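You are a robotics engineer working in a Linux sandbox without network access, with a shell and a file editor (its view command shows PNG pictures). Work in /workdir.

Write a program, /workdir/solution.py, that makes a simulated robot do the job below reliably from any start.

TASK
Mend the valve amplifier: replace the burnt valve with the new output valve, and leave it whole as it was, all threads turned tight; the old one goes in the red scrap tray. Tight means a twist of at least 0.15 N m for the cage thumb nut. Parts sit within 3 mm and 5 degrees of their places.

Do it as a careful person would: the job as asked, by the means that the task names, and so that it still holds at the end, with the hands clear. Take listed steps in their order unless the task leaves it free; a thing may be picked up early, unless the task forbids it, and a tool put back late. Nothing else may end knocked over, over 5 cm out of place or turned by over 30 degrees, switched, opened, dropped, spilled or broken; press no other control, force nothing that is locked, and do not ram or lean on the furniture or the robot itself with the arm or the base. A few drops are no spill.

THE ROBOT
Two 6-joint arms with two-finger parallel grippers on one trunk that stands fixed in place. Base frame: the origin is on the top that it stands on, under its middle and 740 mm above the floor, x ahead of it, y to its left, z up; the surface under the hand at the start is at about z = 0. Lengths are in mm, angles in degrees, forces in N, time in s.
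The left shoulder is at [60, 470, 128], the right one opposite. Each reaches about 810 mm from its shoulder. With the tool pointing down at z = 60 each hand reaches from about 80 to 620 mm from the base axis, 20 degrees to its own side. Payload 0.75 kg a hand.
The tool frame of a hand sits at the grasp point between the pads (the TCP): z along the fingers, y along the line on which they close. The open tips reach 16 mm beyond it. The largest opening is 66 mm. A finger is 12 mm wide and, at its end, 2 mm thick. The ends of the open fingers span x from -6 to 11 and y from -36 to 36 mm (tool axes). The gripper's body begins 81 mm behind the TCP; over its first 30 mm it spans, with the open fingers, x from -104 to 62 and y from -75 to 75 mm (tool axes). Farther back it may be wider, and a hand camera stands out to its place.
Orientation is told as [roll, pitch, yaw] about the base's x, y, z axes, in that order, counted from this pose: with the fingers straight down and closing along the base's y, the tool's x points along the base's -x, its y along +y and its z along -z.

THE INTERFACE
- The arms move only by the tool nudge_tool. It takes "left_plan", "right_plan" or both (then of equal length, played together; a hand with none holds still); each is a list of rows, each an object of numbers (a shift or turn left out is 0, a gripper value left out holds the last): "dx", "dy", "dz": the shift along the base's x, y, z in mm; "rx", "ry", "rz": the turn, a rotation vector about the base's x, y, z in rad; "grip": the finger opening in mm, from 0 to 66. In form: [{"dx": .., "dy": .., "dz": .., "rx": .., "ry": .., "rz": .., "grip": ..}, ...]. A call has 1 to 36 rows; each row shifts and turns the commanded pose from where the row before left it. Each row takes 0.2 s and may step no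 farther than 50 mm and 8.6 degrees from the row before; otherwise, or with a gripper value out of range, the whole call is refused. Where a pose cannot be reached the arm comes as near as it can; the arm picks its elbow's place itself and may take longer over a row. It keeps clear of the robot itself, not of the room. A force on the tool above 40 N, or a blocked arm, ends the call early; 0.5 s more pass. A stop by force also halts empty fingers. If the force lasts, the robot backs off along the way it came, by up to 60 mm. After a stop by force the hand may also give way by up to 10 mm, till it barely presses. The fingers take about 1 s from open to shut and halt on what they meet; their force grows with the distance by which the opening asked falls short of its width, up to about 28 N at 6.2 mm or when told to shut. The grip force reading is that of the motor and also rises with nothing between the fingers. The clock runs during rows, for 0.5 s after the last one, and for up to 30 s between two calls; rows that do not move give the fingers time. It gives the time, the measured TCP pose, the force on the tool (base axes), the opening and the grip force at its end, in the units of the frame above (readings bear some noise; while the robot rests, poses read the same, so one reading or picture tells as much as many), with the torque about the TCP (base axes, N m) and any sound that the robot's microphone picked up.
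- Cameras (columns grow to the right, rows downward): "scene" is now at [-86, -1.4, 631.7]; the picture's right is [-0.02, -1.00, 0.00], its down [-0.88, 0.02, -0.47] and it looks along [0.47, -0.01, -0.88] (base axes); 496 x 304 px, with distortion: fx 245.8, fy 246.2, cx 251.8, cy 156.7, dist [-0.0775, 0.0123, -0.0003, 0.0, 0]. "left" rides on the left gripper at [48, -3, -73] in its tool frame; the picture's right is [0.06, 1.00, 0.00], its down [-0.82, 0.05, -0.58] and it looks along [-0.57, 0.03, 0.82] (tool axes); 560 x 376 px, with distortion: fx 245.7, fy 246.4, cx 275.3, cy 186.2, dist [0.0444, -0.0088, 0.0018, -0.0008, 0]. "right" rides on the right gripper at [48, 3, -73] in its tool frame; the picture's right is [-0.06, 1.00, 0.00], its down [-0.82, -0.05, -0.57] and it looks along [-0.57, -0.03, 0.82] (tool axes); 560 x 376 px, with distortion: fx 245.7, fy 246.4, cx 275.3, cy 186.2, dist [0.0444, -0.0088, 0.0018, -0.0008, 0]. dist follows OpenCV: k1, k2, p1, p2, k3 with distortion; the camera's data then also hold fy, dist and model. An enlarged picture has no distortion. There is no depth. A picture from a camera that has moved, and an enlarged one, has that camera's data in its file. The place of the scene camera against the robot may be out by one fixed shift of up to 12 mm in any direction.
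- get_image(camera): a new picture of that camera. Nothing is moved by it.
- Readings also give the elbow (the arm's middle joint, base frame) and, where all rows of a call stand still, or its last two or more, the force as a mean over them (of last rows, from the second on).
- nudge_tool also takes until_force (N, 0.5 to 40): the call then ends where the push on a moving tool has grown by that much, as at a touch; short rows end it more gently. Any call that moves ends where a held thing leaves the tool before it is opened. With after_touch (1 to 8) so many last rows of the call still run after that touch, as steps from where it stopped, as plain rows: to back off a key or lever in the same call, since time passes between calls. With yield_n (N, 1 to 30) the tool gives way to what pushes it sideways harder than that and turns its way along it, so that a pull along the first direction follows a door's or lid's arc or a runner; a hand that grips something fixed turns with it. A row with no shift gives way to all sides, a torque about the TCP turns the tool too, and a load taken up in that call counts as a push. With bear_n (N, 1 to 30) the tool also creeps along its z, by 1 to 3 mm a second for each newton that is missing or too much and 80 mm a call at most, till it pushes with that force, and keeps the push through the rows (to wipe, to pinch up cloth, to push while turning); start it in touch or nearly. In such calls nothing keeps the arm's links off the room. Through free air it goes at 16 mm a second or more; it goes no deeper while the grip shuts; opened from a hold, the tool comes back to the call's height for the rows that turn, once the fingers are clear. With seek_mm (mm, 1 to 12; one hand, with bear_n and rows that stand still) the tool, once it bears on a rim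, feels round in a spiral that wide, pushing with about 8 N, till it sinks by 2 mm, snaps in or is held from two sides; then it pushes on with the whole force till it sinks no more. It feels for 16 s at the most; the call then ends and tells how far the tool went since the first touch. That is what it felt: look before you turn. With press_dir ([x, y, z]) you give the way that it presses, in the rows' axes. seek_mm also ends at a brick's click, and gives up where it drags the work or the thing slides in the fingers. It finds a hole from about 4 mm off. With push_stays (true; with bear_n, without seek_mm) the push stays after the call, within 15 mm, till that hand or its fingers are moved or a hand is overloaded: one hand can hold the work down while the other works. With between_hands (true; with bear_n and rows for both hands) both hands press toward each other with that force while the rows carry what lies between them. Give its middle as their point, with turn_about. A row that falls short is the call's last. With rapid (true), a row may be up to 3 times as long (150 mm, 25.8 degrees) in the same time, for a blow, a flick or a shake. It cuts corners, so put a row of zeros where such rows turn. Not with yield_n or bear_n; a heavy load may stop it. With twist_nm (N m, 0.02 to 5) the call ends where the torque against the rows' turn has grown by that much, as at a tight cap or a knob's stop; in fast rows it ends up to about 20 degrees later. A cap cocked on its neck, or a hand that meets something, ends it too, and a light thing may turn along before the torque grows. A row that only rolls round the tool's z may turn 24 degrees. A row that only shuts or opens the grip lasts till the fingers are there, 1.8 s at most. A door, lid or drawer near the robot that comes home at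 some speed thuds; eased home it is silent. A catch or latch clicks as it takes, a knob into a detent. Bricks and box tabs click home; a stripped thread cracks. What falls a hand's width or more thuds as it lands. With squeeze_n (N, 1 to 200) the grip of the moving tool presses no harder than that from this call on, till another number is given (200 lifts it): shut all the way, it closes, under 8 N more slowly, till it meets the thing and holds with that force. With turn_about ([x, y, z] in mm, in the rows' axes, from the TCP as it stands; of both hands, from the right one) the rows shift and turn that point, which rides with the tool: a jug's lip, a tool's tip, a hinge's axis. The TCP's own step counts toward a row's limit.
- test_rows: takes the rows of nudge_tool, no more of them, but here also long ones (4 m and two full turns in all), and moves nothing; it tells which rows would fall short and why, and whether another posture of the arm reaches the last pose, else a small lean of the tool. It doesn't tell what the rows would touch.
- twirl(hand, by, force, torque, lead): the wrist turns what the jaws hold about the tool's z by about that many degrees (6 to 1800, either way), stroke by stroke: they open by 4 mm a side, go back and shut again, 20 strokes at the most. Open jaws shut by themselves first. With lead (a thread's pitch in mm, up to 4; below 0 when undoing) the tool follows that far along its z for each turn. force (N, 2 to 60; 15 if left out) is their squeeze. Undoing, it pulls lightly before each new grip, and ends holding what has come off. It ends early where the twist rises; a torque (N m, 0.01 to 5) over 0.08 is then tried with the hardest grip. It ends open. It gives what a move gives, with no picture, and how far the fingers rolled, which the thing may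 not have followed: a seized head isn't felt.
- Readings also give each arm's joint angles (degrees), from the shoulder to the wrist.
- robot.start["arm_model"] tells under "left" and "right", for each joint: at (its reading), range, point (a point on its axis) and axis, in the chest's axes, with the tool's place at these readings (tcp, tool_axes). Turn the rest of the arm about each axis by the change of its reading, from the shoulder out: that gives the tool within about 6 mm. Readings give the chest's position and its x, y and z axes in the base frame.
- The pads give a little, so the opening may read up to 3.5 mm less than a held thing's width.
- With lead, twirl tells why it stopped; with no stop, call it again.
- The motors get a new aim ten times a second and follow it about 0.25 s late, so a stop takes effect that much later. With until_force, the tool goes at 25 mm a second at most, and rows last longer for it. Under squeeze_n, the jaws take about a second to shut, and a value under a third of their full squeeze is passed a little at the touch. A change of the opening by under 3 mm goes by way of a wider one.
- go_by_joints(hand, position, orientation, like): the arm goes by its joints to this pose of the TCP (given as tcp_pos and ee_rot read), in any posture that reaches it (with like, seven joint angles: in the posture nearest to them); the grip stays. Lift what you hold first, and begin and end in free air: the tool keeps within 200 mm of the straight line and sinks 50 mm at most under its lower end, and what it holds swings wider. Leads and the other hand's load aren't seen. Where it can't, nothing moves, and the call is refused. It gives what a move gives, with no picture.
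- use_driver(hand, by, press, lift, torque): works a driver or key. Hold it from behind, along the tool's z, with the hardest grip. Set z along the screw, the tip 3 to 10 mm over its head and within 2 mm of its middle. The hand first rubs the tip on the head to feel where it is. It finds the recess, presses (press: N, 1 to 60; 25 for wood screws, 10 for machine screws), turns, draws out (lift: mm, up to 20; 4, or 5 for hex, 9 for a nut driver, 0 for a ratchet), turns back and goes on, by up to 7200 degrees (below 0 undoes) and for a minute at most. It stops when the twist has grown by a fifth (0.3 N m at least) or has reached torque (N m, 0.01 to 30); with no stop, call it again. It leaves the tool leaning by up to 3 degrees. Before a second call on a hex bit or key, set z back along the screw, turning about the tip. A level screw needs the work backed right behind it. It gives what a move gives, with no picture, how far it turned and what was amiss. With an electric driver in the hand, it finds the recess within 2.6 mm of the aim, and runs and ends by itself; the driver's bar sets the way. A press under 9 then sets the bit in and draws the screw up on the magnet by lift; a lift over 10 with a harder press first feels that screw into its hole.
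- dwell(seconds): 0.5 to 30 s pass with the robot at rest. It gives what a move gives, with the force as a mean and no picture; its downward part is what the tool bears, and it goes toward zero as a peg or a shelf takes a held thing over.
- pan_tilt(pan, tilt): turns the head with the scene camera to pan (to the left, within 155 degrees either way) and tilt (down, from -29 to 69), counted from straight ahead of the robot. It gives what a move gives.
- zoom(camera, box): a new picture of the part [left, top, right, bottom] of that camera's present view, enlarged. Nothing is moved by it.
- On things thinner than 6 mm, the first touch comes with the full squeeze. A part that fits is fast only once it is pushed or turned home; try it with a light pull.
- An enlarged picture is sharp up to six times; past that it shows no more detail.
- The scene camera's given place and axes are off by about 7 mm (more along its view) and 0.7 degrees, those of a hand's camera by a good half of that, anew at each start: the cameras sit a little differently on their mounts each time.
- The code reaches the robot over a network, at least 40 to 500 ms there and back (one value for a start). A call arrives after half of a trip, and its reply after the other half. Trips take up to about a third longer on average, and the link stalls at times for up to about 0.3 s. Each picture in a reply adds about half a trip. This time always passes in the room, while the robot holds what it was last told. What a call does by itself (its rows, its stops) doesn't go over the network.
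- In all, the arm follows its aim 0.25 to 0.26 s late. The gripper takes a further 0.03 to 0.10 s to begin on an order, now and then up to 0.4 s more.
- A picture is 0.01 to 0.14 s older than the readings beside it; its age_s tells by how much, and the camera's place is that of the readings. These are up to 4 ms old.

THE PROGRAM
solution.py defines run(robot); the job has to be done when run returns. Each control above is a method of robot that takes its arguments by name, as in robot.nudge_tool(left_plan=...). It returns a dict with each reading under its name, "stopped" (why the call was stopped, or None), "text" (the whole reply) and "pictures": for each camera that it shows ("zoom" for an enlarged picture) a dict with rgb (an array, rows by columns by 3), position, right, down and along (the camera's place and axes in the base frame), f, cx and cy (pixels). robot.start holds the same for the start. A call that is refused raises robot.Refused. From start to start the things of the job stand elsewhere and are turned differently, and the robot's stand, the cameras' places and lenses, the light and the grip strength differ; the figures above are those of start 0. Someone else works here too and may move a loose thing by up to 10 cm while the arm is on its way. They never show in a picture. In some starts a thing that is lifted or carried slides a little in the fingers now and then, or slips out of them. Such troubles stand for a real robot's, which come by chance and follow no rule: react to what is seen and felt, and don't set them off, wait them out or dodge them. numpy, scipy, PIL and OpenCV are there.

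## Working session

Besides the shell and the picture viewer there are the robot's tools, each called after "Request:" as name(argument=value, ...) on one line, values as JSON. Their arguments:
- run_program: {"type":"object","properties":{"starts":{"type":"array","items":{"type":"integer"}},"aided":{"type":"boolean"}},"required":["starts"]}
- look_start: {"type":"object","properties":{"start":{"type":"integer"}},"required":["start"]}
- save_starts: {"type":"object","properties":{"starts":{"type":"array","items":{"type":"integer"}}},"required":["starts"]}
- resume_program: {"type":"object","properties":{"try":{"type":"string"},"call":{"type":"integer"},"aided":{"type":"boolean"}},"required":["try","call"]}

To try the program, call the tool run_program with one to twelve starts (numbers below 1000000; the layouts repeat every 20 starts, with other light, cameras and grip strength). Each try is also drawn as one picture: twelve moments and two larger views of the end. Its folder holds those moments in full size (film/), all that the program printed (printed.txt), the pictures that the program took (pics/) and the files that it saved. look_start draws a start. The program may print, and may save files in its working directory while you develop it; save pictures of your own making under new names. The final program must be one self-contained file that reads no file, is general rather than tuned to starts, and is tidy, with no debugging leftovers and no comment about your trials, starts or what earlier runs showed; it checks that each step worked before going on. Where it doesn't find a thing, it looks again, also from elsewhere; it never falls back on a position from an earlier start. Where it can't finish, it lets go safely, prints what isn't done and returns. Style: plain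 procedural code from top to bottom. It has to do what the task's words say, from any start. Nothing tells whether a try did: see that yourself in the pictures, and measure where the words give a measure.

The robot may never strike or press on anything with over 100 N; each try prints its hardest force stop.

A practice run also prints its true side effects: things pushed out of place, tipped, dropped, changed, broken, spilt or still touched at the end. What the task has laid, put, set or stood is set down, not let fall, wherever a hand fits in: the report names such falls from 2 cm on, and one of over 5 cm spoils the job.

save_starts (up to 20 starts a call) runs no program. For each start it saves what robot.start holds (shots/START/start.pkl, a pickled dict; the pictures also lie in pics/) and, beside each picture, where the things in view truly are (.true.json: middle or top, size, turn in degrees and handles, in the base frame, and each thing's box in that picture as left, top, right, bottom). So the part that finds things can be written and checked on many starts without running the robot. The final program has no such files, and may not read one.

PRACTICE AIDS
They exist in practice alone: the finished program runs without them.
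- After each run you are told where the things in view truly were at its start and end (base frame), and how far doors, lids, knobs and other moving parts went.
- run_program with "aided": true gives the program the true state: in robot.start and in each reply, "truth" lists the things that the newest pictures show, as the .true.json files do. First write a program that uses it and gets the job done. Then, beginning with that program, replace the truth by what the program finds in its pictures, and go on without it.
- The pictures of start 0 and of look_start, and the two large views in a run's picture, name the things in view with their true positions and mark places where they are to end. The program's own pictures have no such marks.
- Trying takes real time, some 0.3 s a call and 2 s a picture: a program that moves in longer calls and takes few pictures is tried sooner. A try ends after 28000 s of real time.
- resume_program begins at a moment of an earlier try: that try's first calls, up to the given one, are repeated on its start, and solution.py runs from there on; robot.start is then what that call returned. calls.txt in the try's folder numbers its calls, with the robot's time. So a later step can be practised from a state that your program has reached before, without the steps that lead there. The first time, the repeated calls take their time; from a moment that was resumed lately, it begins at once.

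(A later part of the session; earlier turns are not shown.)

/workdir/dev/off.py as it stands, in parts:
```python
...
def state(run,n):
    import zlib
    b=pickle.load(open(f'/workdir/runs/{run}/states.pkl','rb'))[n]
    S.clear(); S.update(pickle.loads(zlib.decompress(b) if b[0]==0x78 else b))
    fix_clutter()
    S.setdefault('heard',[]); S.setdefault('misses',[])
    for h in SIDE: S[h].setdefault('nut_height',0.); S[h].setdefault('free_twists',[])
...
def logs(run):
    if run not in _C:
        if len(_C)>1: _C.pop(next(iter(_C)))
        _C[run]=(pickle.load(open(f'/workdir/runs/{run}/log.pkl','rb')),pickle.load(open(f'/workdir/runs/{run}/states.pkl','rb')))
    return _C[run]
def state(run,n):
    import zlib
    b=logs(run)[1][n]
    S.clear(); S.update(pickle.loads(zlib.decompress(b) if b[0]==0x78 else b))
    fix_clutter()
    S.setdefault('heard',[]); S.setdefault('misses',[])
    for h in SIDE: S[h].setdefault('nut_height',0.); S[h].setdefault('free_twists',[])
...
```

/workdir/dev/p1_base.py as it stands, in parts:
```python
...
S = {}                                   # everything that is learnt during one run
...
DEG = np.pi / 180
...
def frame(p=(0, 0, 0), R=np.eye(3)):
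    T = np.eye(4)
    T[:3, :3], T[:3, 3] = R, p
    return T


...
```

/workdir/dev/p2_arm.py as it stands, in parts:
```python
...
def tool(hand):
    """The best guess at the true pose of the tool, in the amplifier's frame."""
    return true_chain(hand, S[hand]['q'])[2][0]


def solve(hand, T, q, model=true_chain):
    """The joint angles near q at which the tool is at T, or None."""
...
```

```bash
cd /workdir; sed -n '/^\[209\] above/,/^\[260\]/p' runs/028_start112/dbg.txt | cut -c1-260; echo; sed -n '/^\[183\] STEP/,/^\[230\]/p' runs/028_start110/dbg.txt | cut -c1-260
```

```text
[209] above 0.63 ['heard: snap'] [([0.0, 54.0, 100.0], -90.0, 0), ([0.0, 0.0, 100.0], -90.0, 0)]
[211] TROUBLE fitting the new valve the right hand cannot reach
[216]    >> nudge_tool heard: pop | STOPPED None
[216] travel right 19 [[-65.0, -189.0, 260.0], [14.0, -386.0, 260.0]] ends [  8.35 197.42] 14
[220] amp score 0.84 n 440 x [-0.41 -0.74  0.38] [-0.03  0.23 -0.16]
[220] amp moved by [ 0.36  0.07 -0.  ] 0.01
[222] tray at [  91.91 -275.23    0.  ] score 0.74 n 160 x [-0.54 -0.89 -0.07] [ 0.14 -0.16  0.04]
[223] left nut at [-27.64 213.47   0.  ] score 0.61 n 86 x [ 0.16 -0.04  0.06] [-0.03  0.02 -0.  ]
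[224] right nut at [ -87.71 -189.23    0.  ] score 0.58 n 80 x [ 0.06 -0.23 -0.  ] [0.02 0.02 0.  ]
[225] cage at [ 56.5  332.07   0.  ] score 0.69 n 278 x [2.03 1.96 0.21] [ 0.05  0.06 -0.13]
[226] burnt valve at [  94.49 -279.6     4.  ] score 0.76 n 176 x [-0.83  0.85 -0.22] [ 0.03 -0.09  2.61]
[226] survey {'tray': '[  92.22 -275.28   -0.07] tilt [ 0.14 -0.16] yaw 0.0', 'left nut': '[-27.38 213.54   0.06] tilt [-0.03  0.02] yaw 0.0', 'right nut': '[ -87.54 -189.34   -0.  ] tilt [0.02 0.02] yaw -0.0', 'cage': '[ 56.81 332.4    0.21] tilt [0.05 0.06] 
[226] STEP putting the cage back 483.40
[228] tray at [  92.17 -275.32    0.  ] score 0.76 n 160 x [-0.68  2.17 -0.12] [ 0.09 -0.13  0.08]
[229] left nut at [-27.37 213.54   0.  ] score 0.60 n 86 x [-0.07 -0.09  0.06] [-0.02  0.   -0.  ]
[230] right nut at [ -87.53 -189.35    0.  ] score 0.57 n 80 x [-0.27  0.03 -0.02] [0.01 0.01 0.  ]
[231] cage at [ 56.86 332.36   0.  ] score 0.71 n 278 x [1.74 1.69 0.28] [ 0.06  0.13 -0.16]
[232] burnt valve at [  94.87 -279.84    4.  ] score 0.72 n 176 x [-1.28  1.15 -0.19] [ 0.01 -0.09  2.58]
[232] survey {'tray': '[  92.32 -275.35   -0.12] tilt [ 0.09 -0.13] yaw 0.1', 'left nut': '[-27.33 213.57   0.06] tilt [-0.02  0.  ] yaw 0.0', 'right nut': '[ -87.7  -189.21   -0.02] tilt [0.01 0.01] yaw -0.0', 'cage': '[ 56.82 332.42   0.28] tilt [0.06 0.13] 
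[232] take cage left [ 57.03 332.33  93.78] tilt [0.06 0.13] yaw -90.2
[232] travel left 0 [[57.0, 332.0, 151.0]] ends [153.64  38.96] 14
[234] bearing left score 0.73 n 182 x [-0.06 -0.12  0.1 ] [-0.02  0.05  0.  ]
[234] sight cage score 0.72 n 169 x [ 0.14 -3.98 -0.17] [ 0.2   0.06 -0.01]
[235] settled left 1 0.92 [-0.88 -0.3  -0.62  0.02 -0.15  0.05]
[236] bearing left score 0.68 n 154 x [-0.1   0.06 -0.14] [-0.    0.02  0.01]
[236] sight cage score 0.74 n 161 x [ 0.02 -0.28  0.28] [-0.37  0.09 -0.02]
[236] settled left 0 0.70 [-0.68 -0.04 -0.14 -0.43  0.05  0.01]
[237] settled left 0 0.56 [ 0.57 -0.03 -0.07 -0.16  0.16  0.23]
[238] shut left t 508.40 [ 56.77 328.49  93.75] tilt [-0.13  0.22] yaw -90.6 F [-2.5, 0.2, 3.9] T [-0.11, -0.27, 0.06] gap 53.50 gf 27.80 q6 -71.60
[239] pull left t 509.90 [ 57.77 327.6  100.98] tilt [-0.33  0.12] yaw -90.6 F [-1.2, 0.1, -6.4] T [0.0, -0.06, 0.01] gap 53.50 gf 28.20 q6 -71.70
[241] hold cage score 0.74 n 149 x [-0.06  0.01 -0.16] [-0.04 -0.08 -0.02]
[241] travel left 36 [[-14.0, 259.0, 253.0], [-0.0, 0.0, 253.0]] ends [18.01 26.3 ] 14
[243] bearing left score 0.87 n 58 x [-0.4   0.22 -0.43] [ 0.09 -0.02  0.01]
[243] hold cage score 0.72 n 149 x [ 0.07 -0.04  0.05] [0.15 0.07 0.1 ]
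[243] settled left 0 1.30 [-0.77 -0.63 -5.66  0.17 -0.37 -0.08]
[245] bearing left score 0.76 n 83 x [ 0.27 -0.04  0.46] [0.03 0.05 0.01]
[245] hold cage score 0.72 n 149 x [ 0.08  0.05 -0.05] [ 0.06 -1.41 -0.05]
[251] settled left 5 2.37 [ 1.47  1.29  1.41 -0.02 -0.09  0.17]
[252] bearing left score 0.82 n 82 x [-0.05  0.19 -0.08] [ 0.01  0.06 -0.02]
[252] hold cage score 0.73 n 149 x [ 0.14  0.01 -0.08] [-0.   -1.58  0.05]
[257] settled left 5 0.38 [ 0.07  0.15 -0.14  0.08  0.06  0.11]
[258] bearing left score 0.78 n 86 x [ 0.15 -0.12  0.17] [ 0.03 -0.04 -0.01]
[258] hold cage score 0.70 n 148 x [ 0.19 -0.02 -0.07] [ 0.14 -2.19  0.15]
[264] settled left 5 0.42 [-0.15  0.05 -0.14 -0.08  0.14 -0.01]
[265] touched left 8 [ -0.03   0.96 -13.45   0.52   0.34   0.11] [2.6, -11.6, 9.5]
[267] bearing left score 0.82 n 84 x [-0.09 -0.01 -0.02] [-0.    0.03 -0.01]
[267] hold cage score 0.78 n 135 x [11.03 -0.02  1.19] [ 0.05 -1.81 -0.  ]
[273] settled left 5 2.42 [-1.25 -1.32  0.53 -0.36  0.11 -0.02]
[274] bearing left score 0.86 n 87 x [-0.09  0.15 -0.06] [0.01 0.04 0.06]
[274] hold cage score 0.79 n 135 x [ 0.02 -0.01 -0.02] [ 0.04 -0.03  0.02]
[280] settled left 5 1.02 [ 0.18 -0.55  0.28 -0.23  0.    0.13]
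[281] bearing left score 0.83 n 86 x [0.12 0.02 0.06] [ 0.   -0.01  0.02]
[281] hold cage score 0.80 n 135 x [0.   0.01 0.  ] [ 0.04 -0.02 -0.01]
[283] settled left 2 0.59 [-0.03 -0.38  0.2  -0.1   0.05  0.05]
[286] touched left -3 [ 0.32 -0.47 -0.32  0.1   0.04  0.05] [3.9, -8.3, 8.4]
[287] hold cage score 0.81 n 135 x [-0. -0. -0.] [-0.15 -0.13 -0.01]
[287] [[  -0.48  122.71   55.67]
 [  -0.74 -121.29   56.6 ]] [([0.0, 1.0, 104.0], -90.0, 0)]
[290] STEP putting the thumb nuts on 576.80
[290] travel left 0 [[18.0, 294.0, 260.0]] ends [ 14.03 154.09] 14
[293] tray at [  92.29 -275.38    0.  ] score 0.75 n 160 x [-0.82 -0.79 -0.06] [ 0.08 -0.12  0.12]
[294] left nut at [-27.33 213.57   0.  ] score 0.58 n 86 x [-0.1  -0.1   0.06] [-0.02 -0.   -0.  ]
[295] right nut at [ -87.7  -189.21    0.  ] score 0.58 n 80 x [ 0.06 -0.25 -0.  ] [0.02 0.02 0.  ]
[296] burnt valve at [  94.8  -279.79    4.  ] score 0.73 n 176 x [-1.16  1.04 -0.24] [ 0.03 -0.09  2.62]
[296] survey {'tray': '[  92.3  -275.34   -0.06] tilt [ 0.08 -0.11] yaw 0.1', 'left nut': '[-27.31 213.58   0.06] tilt [-0.02 -0.  ] yaw -0.0', 'right nut': '[ -87.53 -189.34   -0.  ] tilt [0.02 0.02] yaw -0.0', 'burnt valve': '[  92.89 -236.92   21.43] tilt [
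[296] take left nut left [-27.32 212.09  23.56] tilt [-0.02 -0.  ] yaw -90.0
[296] travel left 0 [[-27.0, 212.0, 74.0]] ends [157.91  28.26] 14
[298] bearing left score 0.79 n 94 x [ 0.02 -1.14  0.41] [-0.01 -0.01  0.01]
[298] sight left nut score 0.62 n 68 x [ 0.59  0.67 -0.  ] [ 0.1   0.06 -0.  ]
[299] settled left 1 0.35 [-0.37 -0.13 -0.16 -0.21 -0.39 -0.  ]
[300] bearing left score 0.70 n 71 x [0.04 0.02 0.28] [-0.02 -0.02  0.  ]
[300] sight left nut score 0.65 n 68 x [-0.12  0.07 -0.  ] [ 0.22  0.03 -0.  ]
[300] settled left 0 0.40 [-0.33 -0.25  0.31 -0.11 -0.26 -0.03]
[301] settled left 0 0.70 [ 0.48 -0.42 -0.   -0.18 -0.1  -0.09]
[302] shut left t 594.70 [-27.69 212.89  23.35] tilt [0.38 0.29] yaw -89.9 F [0.7, -1.4, 5.5] T [0.11, -0.04, 0.06] gap 22.70 gf 28.00 q6 -39.90
[303] pull left t 596.30 [-27.27 211.99  29.72] tilt [0.39 0.39] yaw -89.9 F [0.1, 0.7, -4.5] T [-0.01, -0.09, 0.05] gap 22.70 gf 28.00 q6 -39.90
[305] hold left nut score 0.66 n 43 x [-0.03 -0.06 -0.  ] [-0.03  0.03 -0.  ]
[305] travel left 10 [[-29.0, 214.0, 105.0], [1.0, 121.0, 105.0]] ends [18.67 11.9 ] 14
[307] bearing left score 0.74 n 133 x [-0.29  0.68 -0.52] [-0.23 -0.06 -0.03]
[307] hold left nut score 0.57 n 40 x [ 0.07 -0.05 -0.01] [-0.01  0.02 -0.  ]
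[309] settled left 2 0.08 [-0.1   0.03  0.19  0.01 -0.19 -0.05]
[310] bearing left score 0.72 n 117 x [-0.24  0.2  -0.22] [-0.07 -0.03  0.01]
[310] hold left nut score 0.65 n 40 x [-0.07 -0.07 -0.01] [ 0.03  0.01 -0.  ]
[310] settled left 0 0.12 [ 0.04  0.11  0.15 -0.1  -0.11 -0.  ]
[310] [([0.0, 122.0, 81.0], 33.0, 1), ([-87.0, -188.0, 10.0], -34.0, 0)]
[312] touched left 3 [ 0.37 -0.28 -7.22  0.16  0.05  0.07] [0.1, 0.3, 13.5]
[313] first turn left t 612.40 [ -0.18 121.42  88.41] tilt [-0.3   0.14] yaw -111.5 F [-0.3, -1.1, 9.4] T [0.04, 0.11, 0.12] gap 22.70 gf 28.10 q6 -56.10
[313] [([0.0, 122.0, 73.0], -10.0, 0), ([-87.0, -188.0, 10.0], -34.0, 0)]
[314] pulled left t 614.00 [ -0.28 121.32  88.3 ] tilt [-0.26  0.23] yaw -111.6 F [0.0, 1.1, -23.0] T [-0.15, -0.07, -0.03] gap 22.70 gf 28.00 q6 -56.20
[316] strokes 6.0 left t 625.70 [ -0.2  120.91  88.3 ] tilt [-0.21  0.11] yaw -111.6 F [-2.0, 2.2, 0.2] T [-0.04, 0.13, 0.12] gap 22.80 gf 28.60 q6 -55.90
[318] travel left 0 [[18.0, 294.0, 260.0]] ends [ 21.79 154.09] 14
[321] tray at [  92.26 -275.37    0.  ] score 0.76 n 160 x [-0.79 -0.77 -0.09] [ 0.11 -0.13  0.09]
[322] right nut at [ -87.53 -189.35    0.  ] score 0.58 n 80 x [-0.27  0.04 -0.02] [0.01 0.01 0.  ]
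[323] burnt valve at [  94.85 -279.85    4.  ] score 0.72 n 176 x [-1.26  1.16 -0.19] [ 0.   -0.09  2.6 ]
[323] survey {'tray': '[  92.31 -275.31   -0.09] tilt [ 0.11 -0.13] yaw 0.1', 'right nut': '[ -87.69 -189.2    -0.02] tilt [0.01 0.01] yaw -0.0', 'burnt valve': '[  92.86 -236.86   21.46] tilt [-87.91  -4.06] yaw -87.4'} unseen []
[323] take right nut right [ -87.69 -190.7    23.48] tilt [0.01 0.01] yaw -90.0
[323] travel right 0 [[-88.0, -191.0, 73.0]] ends [198.15  38.34] 14
[326] bearing right score 0.00 n 0 x [0. 0. 0.] [0. 0. 0.]
[326] sight right nut score 0.47 n 68 x [ 0.01  0.99 -0.  ] [ 0.06 -0.05 -0.  ]
[327] settled right 1 1.08 [-0.   -1.07 -0.36  0.42 -0.08  0.23]
[328] bearing right score 0.00 n 0 x [0. 0. 0.] [0. 0. 0.]
[328] sight right nut score 0.47 n 68 x [-0.09  0.01 -0.  ] [0.06 0.01 0.  ]
[329] settled right 1 0.59 [-0.   -0.62  0.1   0.39  0.02  0.12]
[330] settled right 0 0.83 [ 0.62 -0.5  -0.53  0.26 -0.1  -0.16]
[331] shut right t 653.20 [ -88.5  -189.25   23.79] tilt [-0.14  0.17] yaw -89.6 F [-0.4, 0.7, 5.3] T [-0.06, 0.0, -0.03] gap 22.50 gf 27.80 q6 161.50
[332] pull right t 654.80 [ -88.52 -188.53   30.08] tilt [-0.25  0.33] yaw -89.7 F [-0.4, -0.5, -5.6] T [0.07, -0.07, 0.0] gap 22.50 gf 28.10 q6 161.50
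[334] hold right nut score 0.56 n 40 x [ 0.32 -0.03 -0.  ] [-0.03  0.01  0.  ]
[334] travel right 4 [[-46.0, -150.0, 106.0], [-1.0, -121.0, 106.0]] ends [17.67 12.42] 14
[337] bearing right score 0.65 n 75 x [-1.63  0.36 -0.04] [-0.13  0.07 -0.06]
[337] hold right nut score 0.44 n 40 x [-0.28 -0.03 -0.  ] [-0.07  0.    0.  ]
[343] settled right 5 0.71 [ 0.48  0.48  0.04  0.09 -0.04 -0.41]
[344] bearing right score 0.63 n 73 x [-0.11  0.15 -0.04] [-0.02  0.03 -0.02]
[344] hold right nut score 0.50 n 40 x [-0.24 -0.03 -0.  ] [-0.07  0.01  0.  ]
[344] settled right 0 0.42 [ 0.28  0.31 -0.26  0.07  0.04 -0.49]
[344] [([0.0, 122.0, 73.0], -178.0, 0), ([-1.0, -122.0, 83.0], 168.0, 0)]
[346] touched right 3 [-1.    0.23 -5.98  0.2  -0.15  0.2 ] [2.8, 4.8, 7.6]
[347] first turn right t 683.10 [   1.44 -121.58   87.58] tilt [-0.01 -0.43] yaw 68.7 F [0.2, 1.4, 9.7] T [-0.09, 0.02, 0.19] gap 22.50 gf 28.70 q6 -4.40
[347] [([0.0, 122.0, 73.0], -178.0, 0), ([0.0, -122.0, 73.0], 124.0, 0)]
[348] pulled right t 684.60 [   1.25 -121.49   87.76] tilt [-0.06 -0.3 ] yaw 68.7 F [-0.2, -2.8, -21.4] T [0.26, -0.14, -0.02] gap 22.50 gf 28.10 q6 -4.40
[350] strokes 6.0 right t 696.50 [   1.06 -122.57   87.48] tilt [-0.28  0.21] yaw 68.2 F [-0.1, -3.7, 0.3] T [0.07, 0.0, 0.13] gap 22.70 gf 27.80 q6 -4.30
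[352] STEP tightening the thumb nuts 699.80
[352] travel left 0 [[-0.0, 121.0, 147.0]] ends [159.57  30.33] 14
[354] bearing left score 0.64 n 248 x [-0.09  0.11  0.01] [ 0.01  0.02 -0.12]
[355] settled left 1 0.58 [ 0.13 -0.46  1.11  0.12  0.07 -0.25]
[356] bearing left score 0.59 n 197 x [-0.16 -0.2   0.19] [ 0.   -0.06 -0.05]
[357] settled left 1 0.33 [ 0.24 -0.03  0.7  -0.07 -0.27  0.01]
[358] settled left 0 0.96 [ 0.83  0.44  0.14  0.04 -0.08  0.02]
[358] travel right 0 [[-0.0, -121.0, 147.0]] ends [22.27 30.33] 14
[360] bearing right score 0.55 n 227 x [0.55 0.06 0.42] [-0.04 -0.19 -0.09]
[364] settled right 4 0.59 [ 0.02  0.53  0.35  0.19 -0.03 -0.08]
[365] bearing right score 0.53 n 174 x [ 0.04  0.03 -0.06] [-0.03 -0.04 -0.03]
[367] settled right 2 0.48 [ 0.26  0.35 -0.82  0.07 -0.06 -0.  ]
[368] settled right 0 0.98 [-0.34 -0.9  -0.9   0.04 -0.02 -0.02]
[369] strokes 5.5 left t 731.30 [ -0.02 121.5   85.96] tilt [0.21 0.14] yaw -111.1 F [-1.2, 3.2, 0.2] T [-0.19, -0.12, 0.15] gap 22.40 gf 28.00 q6 -55.50
[369] strokes 5.5 right t 731.30 [   0.75 -120.77   86.73] tilt [-0.08  0.05] yaw 68.5 F [3.2, 3.8, -0.1] T [-0.12, 0.07, 0.13] gap 22.40 gf 28.50 q6 -4.40
[370] strokes 5.2 left t 739.40 [ -0.51 120.61  85.88] tilt [-0.05  0.22] yaw -111.9 F [0.1, 0.3, -0.4] T [-0.08, -0.17, 0.07] gap 22.20 gf 27.90 q6 -56.30
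[370] strokes 5.2 right t 739.40 [   0.64 -120.97   86.33] tilt [-0.07  0.05] yaw 68.3 F [0.4, -0.5, 0.1] T [-0.02, 0.17, 0.12] gap 22.60 gf 28.10 q6 -4.10
[371] strokes 4.8 left t 747.60 [ -0.12 121.21  85.67] tilt [0.13 0.16] yaw -111.5 F [-2.2, 1.4, -0.3] T [-0.05, -0.1, 0.16] gap 22.20 gf 28.20 q6 -55.80
[371] strokes 4.8 right t 747.60 [   0.46 -121.78   86.03] tilt [-0.25  0.12] yaw 68.2 F [3.6, 3.8, 1.9] T [-0.09, 0.21, 0.15] gap 22.60 gf 28.10 q6 -4.10
[372] strokes 4.5 left t 755.70 [ -0.32 120.51  85.7 ] tilt [-0.09  0.14] yaw -111.6 F [-2.3, 2.5, 0.1] T [-0.09, -0.12, 0.12] gap 22.50 gf 27.40 q6 -56.00
[372] strokes 4.5 right t 755.70 [   0.64 -121.28   86.01] tilt [-0.04  0.14] yaw 68.3 F [0.9, -0.8, 0.3] T [-0.09, 0.15, 0.1] gap 22.60 gf 27.80 q6 -4.30
[373] strokes 4.1 left t 764.10 [ -0.42 120.51  85.6 ] tilt [-0.1   0.15] yaw -111.3 F [-0.2, -0.5, 0.7] T [0.0, 0.05, 0.15] gap 22.50 gf 28.00 q6 -55.70
[373] strokes 4.1 right t 764.10 [   0.16 -122.17   85.53] tilt [-0.25  0.12] yaw 68.2 F [2.5, 1.4, 1.3] T [-0.16, 0.18, 0.13] gap 22.70 gf 27.80 q6 -4.10
[374] strokes 3.8 left t 772.30 [ -0.33 120.71  85.49] tilt [0.  0.1] yaw -111.7 F [-2.4, 2.0, 0.0] T [-0.03, -0.14, 0.1] gap 22.50 gf 27.90 q6 -56.00
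[374] strokes 3.8 right t 772.30 [   0.16 -122.07   85.43] tilt [-0.27  0.13] yaw 68.5 F [0.7, -1.2, 0.7] T [-0.12, 0.09, 0.17] gap 22.50 gf 28.00 q6 -4.30
[375] strokes 3.4 left t 780.70 [ -0.23 120.7   85.28] tilt [0.08 0.08] yaw -111.4 F [0.3, -0.2, 0.0] T [-0.03, -0.05, 0.19] gap 22.40 gf 28.00 q6 -55.70
[375] strokes 3.4 right t 780.70 [   0.9  -120.65   85.03] tilt [ 0.21 -0.06] yaw 68.2 F [1.4, -0.4, 0.3] T [-0.08, 0.1, 0.13] gap 22.50 gf 28.30 q6 -4.10
[376] strokes 3.1 left t 788.70 [ -0.32 120.81  84.89] tilt [-0.01  0.11] yaw -111.4 F [-0.5, -0.4, 1.3] T [-0.03, -0.01, 0.15] gap 22.30 gf 27.70 q6 -55.80
[376] strokes 3.1 right t 788.70 [   0.43 -121.46   84.83] tilt [-0.09  0.06] yaw 68.6 F [1.3, -1.9, 0.1] T [-0.08, 0.1, 0.1] gap 22.50 gf 27.60 q6 -4.50
[377] strokes 2.7 left t 797.20 [ -0.43 120.5   84.69] tilt [-0.01  0.12] yaw -111.2 F [-0.8, 1.0, 1.2] T [-0.02, -0.01, 0.14] gap 22.50 gf 27.80 q6 -55.60
[377] strokes 2.7 right t 797.20 [   0.61 -121.15   84.53] tilt [0.01 0.02] yaw 68.6 F [2.2, 1.9, -0.1] T [-0.15, 0.07, 0.15] gap 22.60 gf 28.30 q6 -4.50
[378] strokes 2.4 left t 805.30 [ -0.64 120.2   84.21] tilt [-0.14  0.06] yaw -111.5 F [-0.2, -0.6, 1.5] T [-0.08, -0.18, 0.11] gap 22.60 gf 28.00 q6 -55.90
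[378] strokes 2.4 right t 805.30 [   0.72 -121.24   84.25] tilt [-0.1  -0.04] yaw 68.2 F [-0.6, -4.6, 0.7] T [0.09, 0.18, 0.13] gap 22.50 gf 28.30 q6 -4.00
[379] strokes 2.0 left t 813.10 [ -0.53 120.41  83.81] tilt [-0.14  0.06] yaw -111.4 F [-1.9, 3.5, 0.3] T [-0.16, -0.07, 0.11] gap 22.70 gf 27.90 q6 -55.80
[379] strokes 2.0 right t 813.10 [   0.53 -121.56   84.03] tilt [-0.18  0.1 ] yaw 68.6 F [1.6, 1.1, 3.0] T [-0.18, 0.07, 0.1] gap 22.60 gf 27.80 q6 -4.40
[380] strokes 1.7 left t 821.20 [ -0.43 120.11  83.8 ] tilt [-0.1   0.15] yaw -111.4 F [-3.2, 3.2, 0.3] T [-0.25, -0.16, 0.13] gap 22.60 gf 28.50 q6 -55.80
[380] strokes 1.7 right t 821.20 [   0.72 -121.36   83.73] tilt [-0.16  0.09] yaw 68.3 F [-1.1, -4.4, 0.0] T [0.03, 0.17, 0.11] gap 22.50 gf 28.40 q6 -4.20
[381] strokes 1.3 left t 829.40 [ -0.42 120.31  83.4 ] tilt [-0.1   0.15] yaw -111.4 F [-2.9, 2.2, 0.1] T [-0.14, -0.1, 0.14] gap 22.60 gf 27.90 q6 -55.80
[381] strokes 1.3 right t 829.40 [   0.99 -120.63   83.04] tilt [-0.   -0.08] yaw 68.0 F [-0.1, -2.8, -0.5] T [0.19, 0.16, 0.13] gap 22.60 gf 28.10 q6 -3.90
[382] strokes 1.0 left t 837.60 [ -0.63 120.41  82.9 ] tilt [-0.1   0.15] yaw -111.4 F [-1.5, 1.8, -0.7] T [-0.06, -0.07, 0.14] gap 22.50 gf 27.30 q6 -55.90
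[382] strokes 1.0 right t 837.60 [   0.89 -121.03   82.64] tilt [-0.02 -0.07] yaw 68.6 F [1.9, 2.4, 1.0] T [-0.25, 0.02, 0.11] gap 22.60 gf 28.00 q6 -4.30
[383] strokes 0.7 left t 845.90 [ -0.43 120.81  82.59] tilt [-0.01  0.12] yaw -111.3 F [0.8, 1.1, 0.3] T [0.01, 0.22, 0.09] gap 22.50 gf 27.60 q6 -55.60
[383] strokes 0.7 right t 845.90 [   0.49 -121.24   82.32] tilt [-0.06  0.06] yaw 68.2 F [1.0, -0.9, -0.3] T [0.05, 0.27, 0.12] gap 22.40 gf 28.30 q6 -4.00
[384] strokes 0.3 left t 849.20 [ -0.62 120.02  82.41] tilt [-0.19  0.19] yaw -111.3 F [1.2, -0.2, 0.4] T [-0.08, 0.18, 0.14] gap 22.50 gf 27.70 q6 -55.70
[384] strokes 0.3 right t 849.20 [   0.41 -121.53   82.24] tilt [-0.21  0.01] yaw 68.7 F [2.1, 0.3, -0.5] T [-0.08, 0.01, 0.35] gap 22.40 gf 27.80 q6 -4.50
[385] strokes 0.2 left t 852.40 [ -0.53 120.1   82.22] tilt [-0.16  0.09] yaw -110.6 F [-1.6, 1.7, -0.6] T [-0.08, 0.0, 0.4] gap 22.50 gf 28.50 q6 -55.00
[385] strokes 0.2 right t 852.40 [   0.88 -120.2    82.16] tilt [ 0.11 -0.22] yaw 69.2 F [0.9, 1.8, 1.9] T [-0.13, 0.09, 0.46] gap 22.40 gf 28.60 q6 -4.90
[386] strokes 0.1 left t 855.70 [ -0.41 120.22  82.11] tilt [-0.21  0.21] yaw -110.5 F [0.6, -1.0, 2.6] T [0.09, 0.13, 0.4] gap 22.60 gf 27.60 q6 -55.00
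[386] strokes 0.1 right t 855.70 [   0.79 -120.5    82.06] tilt [ 0.   -0.18] yaw 69.4 F [1.0, -0.2, 0.6] T [-0.06, 0.03, 0.5] gap 22.30 gf 28.50 q6 -5.00
[387] strokes -0.0 left t 859.10 [ -0.41 120.23  81.9 ] tilt [-0.17  0.29] yaw -110.9 F [-1.7, 2.4, 0.7] T [-0.09, -0.05, 0.37] gap 22.60 gf 28.20 q6 -55.40
[387] strokes -0.0 right t 859.10 [   0.69 -120.91   81.96] tilt [-0.07 -0.15] yaw 69.0 F [1.1, -2.4, 0.9] T [-0.02, 0.23, 0.43] gap 22.30 gf 27.80 q6 -4.60
[388] strokes -0.2 left t 862.40 [ -0.3  120.83  81.58] tilt [-0.04  0.35] yaw -110.8 F [0.2, -0.9, 0.6] T [0.02, 0.08, 0.41] gap 22.60 gf 28.30 q6 -55.40
[388] twists {'left': ([0.15, 0.07, 0.16, 0.12, 0.15, 0.1, 0.19, 0.15, 0.14, 0.11, 0.11, 0.13, 0.14, 0.14], [0.09, 0.14, 0.4, 0.4, 0.37, 0.41]), 'right': ([0.13, 0.12, 0.15, 0.1, 0.13, 0.17, 0.13, 0.1, 0.15, 0.13, 0.1, 0.11, 0.13, 0.11], [0.12, 0.35, 0.46, 0.5
[392] STEP the last check 869.00
[392] travel left 0 [[18.0, 294.0, 260.0]] ends [ 18.22 154.09] 14
[393] travel right 0 [[14.0, -386.0, 260.0]] ends [ 17.29 197.68] 14
[396] tray at [  92.27 -275.34    0.  ] score 0.78 n 160 x [-0.79 -0.8  -0.1 ] [ 0.11 -0.13  0.09]
[397] burnt valve at [  94.81 -279.79    4.  ] score 0.74 n 176 x [-1.16  1.02 -0.25] [ 0.05 -0.09  2.6 ]
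[397] survey {'tray': '[  92.31 -275.31   -0.1 ] tilt [ 0.11 -0.13] yaw 0.1', 'burnt valve': '[  92.91 -236.94   21.42] tilt [-87.86  -4.07] yaw -87.4'} unseen []
[400] amp score 0.82 n 670 x [-0.03 -0.93 -0.22] [ 0.01 -0.06  0.03]
[400] amp moved by [-0.21 -0.04  0.  ] -0.07

[183] STEP putting the cage back 442.80
[183] travel left 0 [[18.0, 279.0, 260.0]] ends [ 16.06 147.77] 14
[186] tray at [  92.19 -275.35    0.  ] score 0.79 n 160 x [-0.79 -0.8  -0.03] [ 0.02 -0.09  0.07]
[187] left nut at [-24.17 211.51   0.  ] score 0.62 n 86 x [-0.11 -0.1   0.05] [-0.04  0.02 -0.  ]
[188] right nut at [ -88.48 -189.73    0.  ] score 0.61 n 78 x [-0.11 -0.11  0.01] [ 0.01  0.01 -0.  ]
[189] cage at [ 55.99 332.92   0.  ] score 0.68 n 278 x [1.73 1.69 0.1 ] [ 0.02  0.17 -0.19]
[190] burnt valve at [  90.68 -282.91    4.  ] score 0.78 n 176 x [-1.25  1.09 -0.3 ] [ 0.08 -0.06  1.81]
[190] survey {'tray': '[  92.23 -275.34   -0.03] tilt [ 0.02 -0.09] yaw 0.1', 'left nut': '[-24.18 211.51   0.05] tilt [-0.04  0.02] yaw 0.0', 'right nut': '[ -88.48 -189.72    0.01] tilt [0.01 0.01] yaw -0.0', 'cage': '[ 55.91 332.96   0.1 ] tilt [0.02 0.17] 
[190] take cage left [ 56.18 332.92  93.6 ] tilt [0.02 0.17] yaw -90.2
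[190] travel left 0 [[56.0, 333.0, 151.0]] ends [149.6   38.96] 14
[192] bearing left score 0.73 n 185 x [ 0.13  0.04 -0.25] [-0.03  0.08 -0.02]
[192] sight cage score 0.75 n 169 x [-0.13 -4.08 -0.13] [-0.1   0.07  0.07]
[193] settled left 1 0.38 [ 0.3  -0.11 -0.19  0.07 -0.06 -0.31]
[194] bearing left score 0.72 n 155 x [-0.02 -0.07 -0.24] [-0.03  0.04 -0.01]
[194] sight cage score 0.69 n 161 x [-0.28  0.15  0.27] [-0.07  0.16 -0.03]
[194] settled left 0 0.24 [ 0.2  -0.03 -0.03 -0.08  0.11 -0.35]
[195] settled left 0 0.77 [ 0.67 -0.4   0.09 -0.02  0.12  0.  ]
[196] shut left t 464.20 [ 55.88 329.03  93.36] tilt [-0.23  0.17] yaw -90.3 F [-1.1, -1.5, 2.3] T [-0.02, -0.1, 0.06] gap 53.60 gf 27.90 q6 -70.80
[197] pull left t 465.80 [ 56.69 329.23  99.17] tilt [-0.32 -0.33] yaw -90.3 F [0.2, 0.2, -6.9] T [-0.03, -0.11, -0.05] gap 53.60 gf 27.80 q6 -70.70
[199] hold cage score 0.72 n 149 x [-0.16  0.02 -0.25] [-0.03 -0.15 -0.  ]
[199] travel left 36 [[-14.0, 259.0, 253.0], [-0.0, 0.0, 253.0]] ends [16.68 26.29] 14
[201] bearing left score 0.91 n 49 x [-0.02  0.26 -0.06] [ 0.05 -0.04 -0.  ]
[201] hold cage score 0.71 n 149 x [ 0.11 -0.02  0.1 ] [0.04 0.23 0.06]
[201] settled left 0 1.85 [-1.21 -0.08 -4.26 -0.    0.02  0.18]
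[203] bearing left score 0.74 n 82 x [0.22 0.12 0.31] [0.02 0.01 0.01]
[203] hold cage score 0.66 n 148 x [ 0.07  0.02 -0.09] [-0.02 -0.92 -0.06]
[207]    >> nudge_tool heard: pop | STOPPED None
[209] settled left 5 1.94 [ 0.99  1.06  0.07  0.27 -0.06  0.06]
[210] bearing left score 0.77 n 81 x [0.04 0.09 0.12] [ 0.01  0.01 -0.01]
[210] hold cage score 0.68 n 148 x [ 0.09 -0.   -0.01] [ 0.04 -1.1  -0.  ]
[216] settled left 5 0.64 [0.22 0.24 0.26 0.08 0.01 0.15]
[217] bearing left score 0.83 n 84 x [-0.06 -0.06  0.11] [ 0.02  0.02 -0.01]
[217] hold cage score 0.78 n 135 x [11.08 -0.01  0.65] [-0.05 -1.82 -0.01]
[223] settled left 5 1.23 [-0.44 -0.65 -0.2  -0.26  0.06  0.01]
[226] touched left -3 [-0.16  0.    0.09  0.13  0.06  0.04] [0.9, -3.7, 7.4]
[227] hold cage score 0.76 n 135 x [-0.09 -0.    0.02] [ 0.04 -0.02 -0.01]
[227] [[   0.27  121.8    55.68]
 [  -0.03 -122.2    56.16]] [([0.0, 0.0, 104.0], -90.0, 1)]
[230] STEP putting the thumb nuts on 515.60
```

```bash
cd /workdir; cat > /tmp/a.py <<'E'
exec(open('/workdir/dev/off.py').read())
for run,n in (('028_start101',85),('028_start106',216),('028_start112',211)):
    state(run,n); h='right'; q=S[h]['q']; T=tool(h)
    print(run,q/DEG,np.abs(T[:3,:3]@T[:3,:3].T-np.eye(3)).max())
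    for d in (3,6.25,12.5,25):
        print(d,solve(h,T@frame((0,0,-d)),q))
    L=logs(run)[0]
    for k in range(n-2,n+1): print(L[k-1][0],{a:(b if 'plan' not in a else b[-1]) for a,b in L[k-1][1].items()},L[k-1][2]['right_joint angles'])
E
python3 /tmp/a.py
```

```text
028_start101 [ 63.03  11.52 111.75  -0.16  57.11 154.37] 1.1102230246251565e-15
3 [ 1.1   0.2   1.95 -0.    1.01  2.69]
6.25 [ 1.1   0.19  1.94 -0.    1.02  2.69]
12.5 [ 1.1   0.18  1.93 -0.    1.04  2.69]
25 [ 1.1   0.16  1.91 -0.    1.08  2.69]
nudge_tool {'right_plan': {'dx': 1.0821564, 'dy': 1.7182708, 'dz': 10.3254845, 'rx': 0.0105402, 'ry': -0.0057324, 'rz': 0.0021812}} [63.1, 14.3, 0.0, 113.1, -0.1, 52.8, 154.5]
nudge_tool {'right_plan': {'dx': 0.0, 'dy': 0.0, 'dz': 0.0, 'rx': 0.0, 'ry': 0.0, 'rz': 0.0, 'grip': 36.0}} [63.1, 14.3, 0.0, 113.1, -0.1, 52.7, 154.5]
nudge_tool {'right_plan': {'dx': 0.0, 'dy': 0.0, 'dz': 0.0, 'rx': 0.0, 'ry': 0.0, 'rz': 0.0}} [63.1, 11.4, 0.0, 111.9, -0.2, 57.0, 154.5]
028_start106 [68.68 46.8  35.03  2.24 99.49 68.67] 8.881784197001252e-16
3 [1.2  0.82 0.59 0.04 1.75 1.2 ]
6.25 [1.2  0.83 0.57 0.04 1.77 1.2 ]
12.5 [1.2  0.84 0.53 0.04 1.8  1.2 ]
25 [1.2  0.88 0.41 0.04 1.88 1.2 ]Traceback (most recent call last):
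  File "/tmp/a.py", line 8, in <module>
    for k in range(n-2,n+1): print(L[k-1][0],{a:(b if 'plan' not in a else b[-1]) for a,b in L[k-1][1].items()},L[k-1][2]['right_joint angles'])
                                                                                                                ~~~~~~~~~^^^^^^^^^^^^^^^^^^^^^^
KeyError: 'right_joint angles'
```

```bash
cd /workdir; ls; ls dev; wc -l dev/p*.py; cat mk.py; cat dev/ed.py; cat dev/dbg.py; cat dev/g1.py
```

```text
dev
dev_bak1
dev_bak2
dev_bak3
dev_bak4
dev_bak5
mk.py
mont.py
pics
runs
shots
solution.py
start0
ba0.py
ba1.py
core.py
core_v1.py
dbg.py
e1.py
e10.py
e11.py
e12.py
e2.py
e3.py
e4.py
e5.py
e6.py
e7.py
e8.py
e9.py
ed.py
f1.py
f2.py
f3.py
f4.py
f5.py
fin1.py
fin2.pkl
fin2.py
fr1.py
fr2.py
fr3.py
g1.py
h1.py
h2.py
kin1.py
lastscene.py
lib0.py
mock.py
off.py
p1_base.py
p2_arm.py
p3_move.py
p4_see.py
p5_job.py
t1.py
t2.py
trk.py
vt.py
  408 dev/p1_base.py
  173 dev/p2_arm.py
  251 dev/p3_move.py
  271 dev/p4_see.py
  658 dev/p5_job.py
 1761 total
#!/usr/bin/env python3
"""mk.py script [try call]: builds a development solution.py"""
import sys,pickle,base64,os,glob
parts=[open(f).read() for f in sorted(glob.glob('dev/p[0-9]_*.py'))+['dev/dbg.py']]
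parts.append(open(sys.argv[1]).read())
if len(sys.argv)>2:
    d='runs/'+sys.argv[2]; n=int(sys.argv[3])
    blob=pickle.load(open(d+'/states.pkl','rb'))[n]
    parts.append(f'RESUME=({n},{base64.b64encode(blob)!r})\n')
parts.append('def run(robot):\n    devrun(robot,body)\n')
open('solution.py','w').write('\n'.join(parts))
compile(open('solution.py').read(),'solution.py','exec')
import re
def sub(f,a,b):
    f=glob.glob(f'/workdir/dev/p{f}_*.py')[0]
    s=open(f).read(); assert s.count(a)==1,(f,a,s.count(a)); open(f,'w').write(s.replace(a,b))
def subdef(name,new):
    for f in glob.glob('/workdir/dev/p[0-9]_*.py'):
        s=open(f).read(); m=re.search(r'^def '+name+r'\(.*?(?=^def |^# |^[A-Z_][A-Z_, ]* = |\Z)',s,re.S|re.M)
        if m:
            open(f,'w').write((s[:m.start()]+(new.strip('\n')+'\n\n\n' if new else '')+s[m.end():]).rstrip('\n')+'\n'); return
    assert 0,name
import glob

# ---- development helpers
import pickle, os
np.set_printoptions(precision=2,suppress=True,linewidth=220)
POSES={}; LOG=[]; OUT=[]; NCALL=[0]
def dbg(*a):
    OUT.append(f'[{NCALL[0]}] '+' '.join(f'{x:.2f}' if isinstance(x,(float,np.floating)) else str(x) for x in a))
    open('dbg.txt','a').write(OUT[-1]+'\n')
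def overlay(view,T,shape,s=1):
    o=cv2.resize(np.ascontiguousarray(view['rgb'][:,:,::-1]),None,fx=s,fy=s,interpolation=cv2.INTER_CUBIC)
    hid=cv2.resize(view['hidden'].astype(np.uint8),None,fx=s,fy=s,interpolation=cv2.INTER_NEAREST)
    o[cv2.morphologyEx(hid,cv2.MORPH_GRADIENT,np.ones((2,2)))>0]=(255,0,255)
    if shape:
        E=shape(put(inv(T),view['T'][:3,3])); uv=project(view,put(T,E[:,:3]))
        for u in uv[in_sight(view,uv)]:
            x,y=((u+.5)*s).astype(int); o[max(y-1,0):y+1,max(x-1,0):x+1]=(0,255,0)
    return o
def dbg_fit(tag,views,shape,f):
    dbg(tag,'score',f['score'],'n',f['count'],'x',f['x'][:3],f['x'][3:]/DEG)
    for i,v in enumerate(views): cv2.imwrite(f"f{NCALL[0]:04d}_{'_'.join(tag.split(' at ')[0].split())}{i}.jpg",overlay(v,f['T'],shape))
def extra(r):
    return ' / '.join(l for l in r['text'].split('\n') if not l.startswith(('left_','right_','chest','head pan','time:','taken')) and 'joints allow' not in l and 'stops so far' not in l and 'f, cx and cy' not in l)
_call=call
def call(name,**a):
    keep_state(); r=_call(name,**a); NCALL[0]+=1
    LOG.append((name,a,r))
    if r['pictures']: POSES[NCALL[0]]={h:tool(h) for h in SIDE}
    e=extra(r)
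    if e or r['stopped']: dbg('   >>',name,e,'| STOPPED',r['stopped'])
    return r
def pose_str(T):
    R=T[:3,:3]@FINGERS_DOWN if T[2,2]<0 else T[:3,:3]
    y=yaw_of(T); tilt=Rot.from_matrix(R@turn(-UP*y*DEG)).as_rotvec()/DEG
    return f'{T[:3,3]} tilt {tilt[:2]} yaw {y:.1f}'
def show(h,tag=''):
    r=S['now']; dbg(tag,h,'t',r['time'],pose_str(tool(h)),'F',r[h+'_force'],'T',r[h+'_ft_torque'],'gap',gap(h),'gf',r[h+'_grip_force'],'q6',r[h+'_joint angles'][6])
def truth(name):
    for n,a,r in LOG[::-1]+[(0,0,S['robot'].start)]:
        t=[x for x in r.get('truth',[]) if x['name']==name and 'centre' in x]
        if t: return t
STATES={}
def keep_state():
    import zlib
    d={k:(v if k!='now' else {a:b for a,b in v.items() if a not in('pictures','truth')}) for k,v in S.items() if k!='robot'}
    if d['clutter'] is not None: d['clutter']=np.clip(d['clutter'],0,255).astype(np.uint8)
    STATES[NCALL[0]]=zlib.compress(pickle.dumps(d),1)
def restore(robot,n,blob):
    import base64
    import zlib; blob=base64.b64decode(blob)
    S.clear(); S.update(pickle.loads(zlib.decompress(blob) if blob[0]==0x78 else blob)); fix_clutter(); S['robot']=robot; NCALL[0]=n
    S.setdefault('heard',[]); S.setdefault('misses',[])
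    for h in SIDE: S[h].setdefault('nut_height',0.); S[h].setdefault('free_twists',[])
def dump():
    keep_state(); pickle.dump(STATES,open('states.pkl','wb'))
    pickle.dump(LOG,open('log.pkl','wb')); pickle.dump(POSES,open('poses.pkl','wb'))
def tr(name): 
    t=truth(name) or []
    c=truth('amplifier chassis') or [x for x in S['robot'].start.get('truth',[]) if x['name']=='amplifier chassis']
    c=np.array(c[0]['centre'])*[1,1,0]-[41,0,0] if c else 0
    return [((np.array(x['centre'])-c).tolist(),x['yaw'],x['tilt']) for x in t]
def dbg_map(m): cv2.imwrite(f'map{NCALL[0]:04d}.jpg',np.clip(m[::-1,::-1]*3+60*(m[::-1,::-1]>0),0,255).astype(np.uint8))
RESUME=None
def devrun(robot,body):
    if RESUME: restore(robot,*RESUME)
    else: begin(robot)
    try: body()
    except Missed as e: dbg('MISSED',e); print('MISSED',e)
    finally: dump()

def fix_clutter():
    c=S['clutter']
    if c is None: return
    c=np.array(c)*1.
    if c.ndim==2:
        c=np.vstack([c,np.zeros((15,c.shape[1]))]); t=np.maximum(np.maximum(190-TABLE[...,0],np.abs(TABLE[...,1])-280),0); c=np.array([c,t])
    S['clutter']=c
def body():
    do_steps(STEPS)
```

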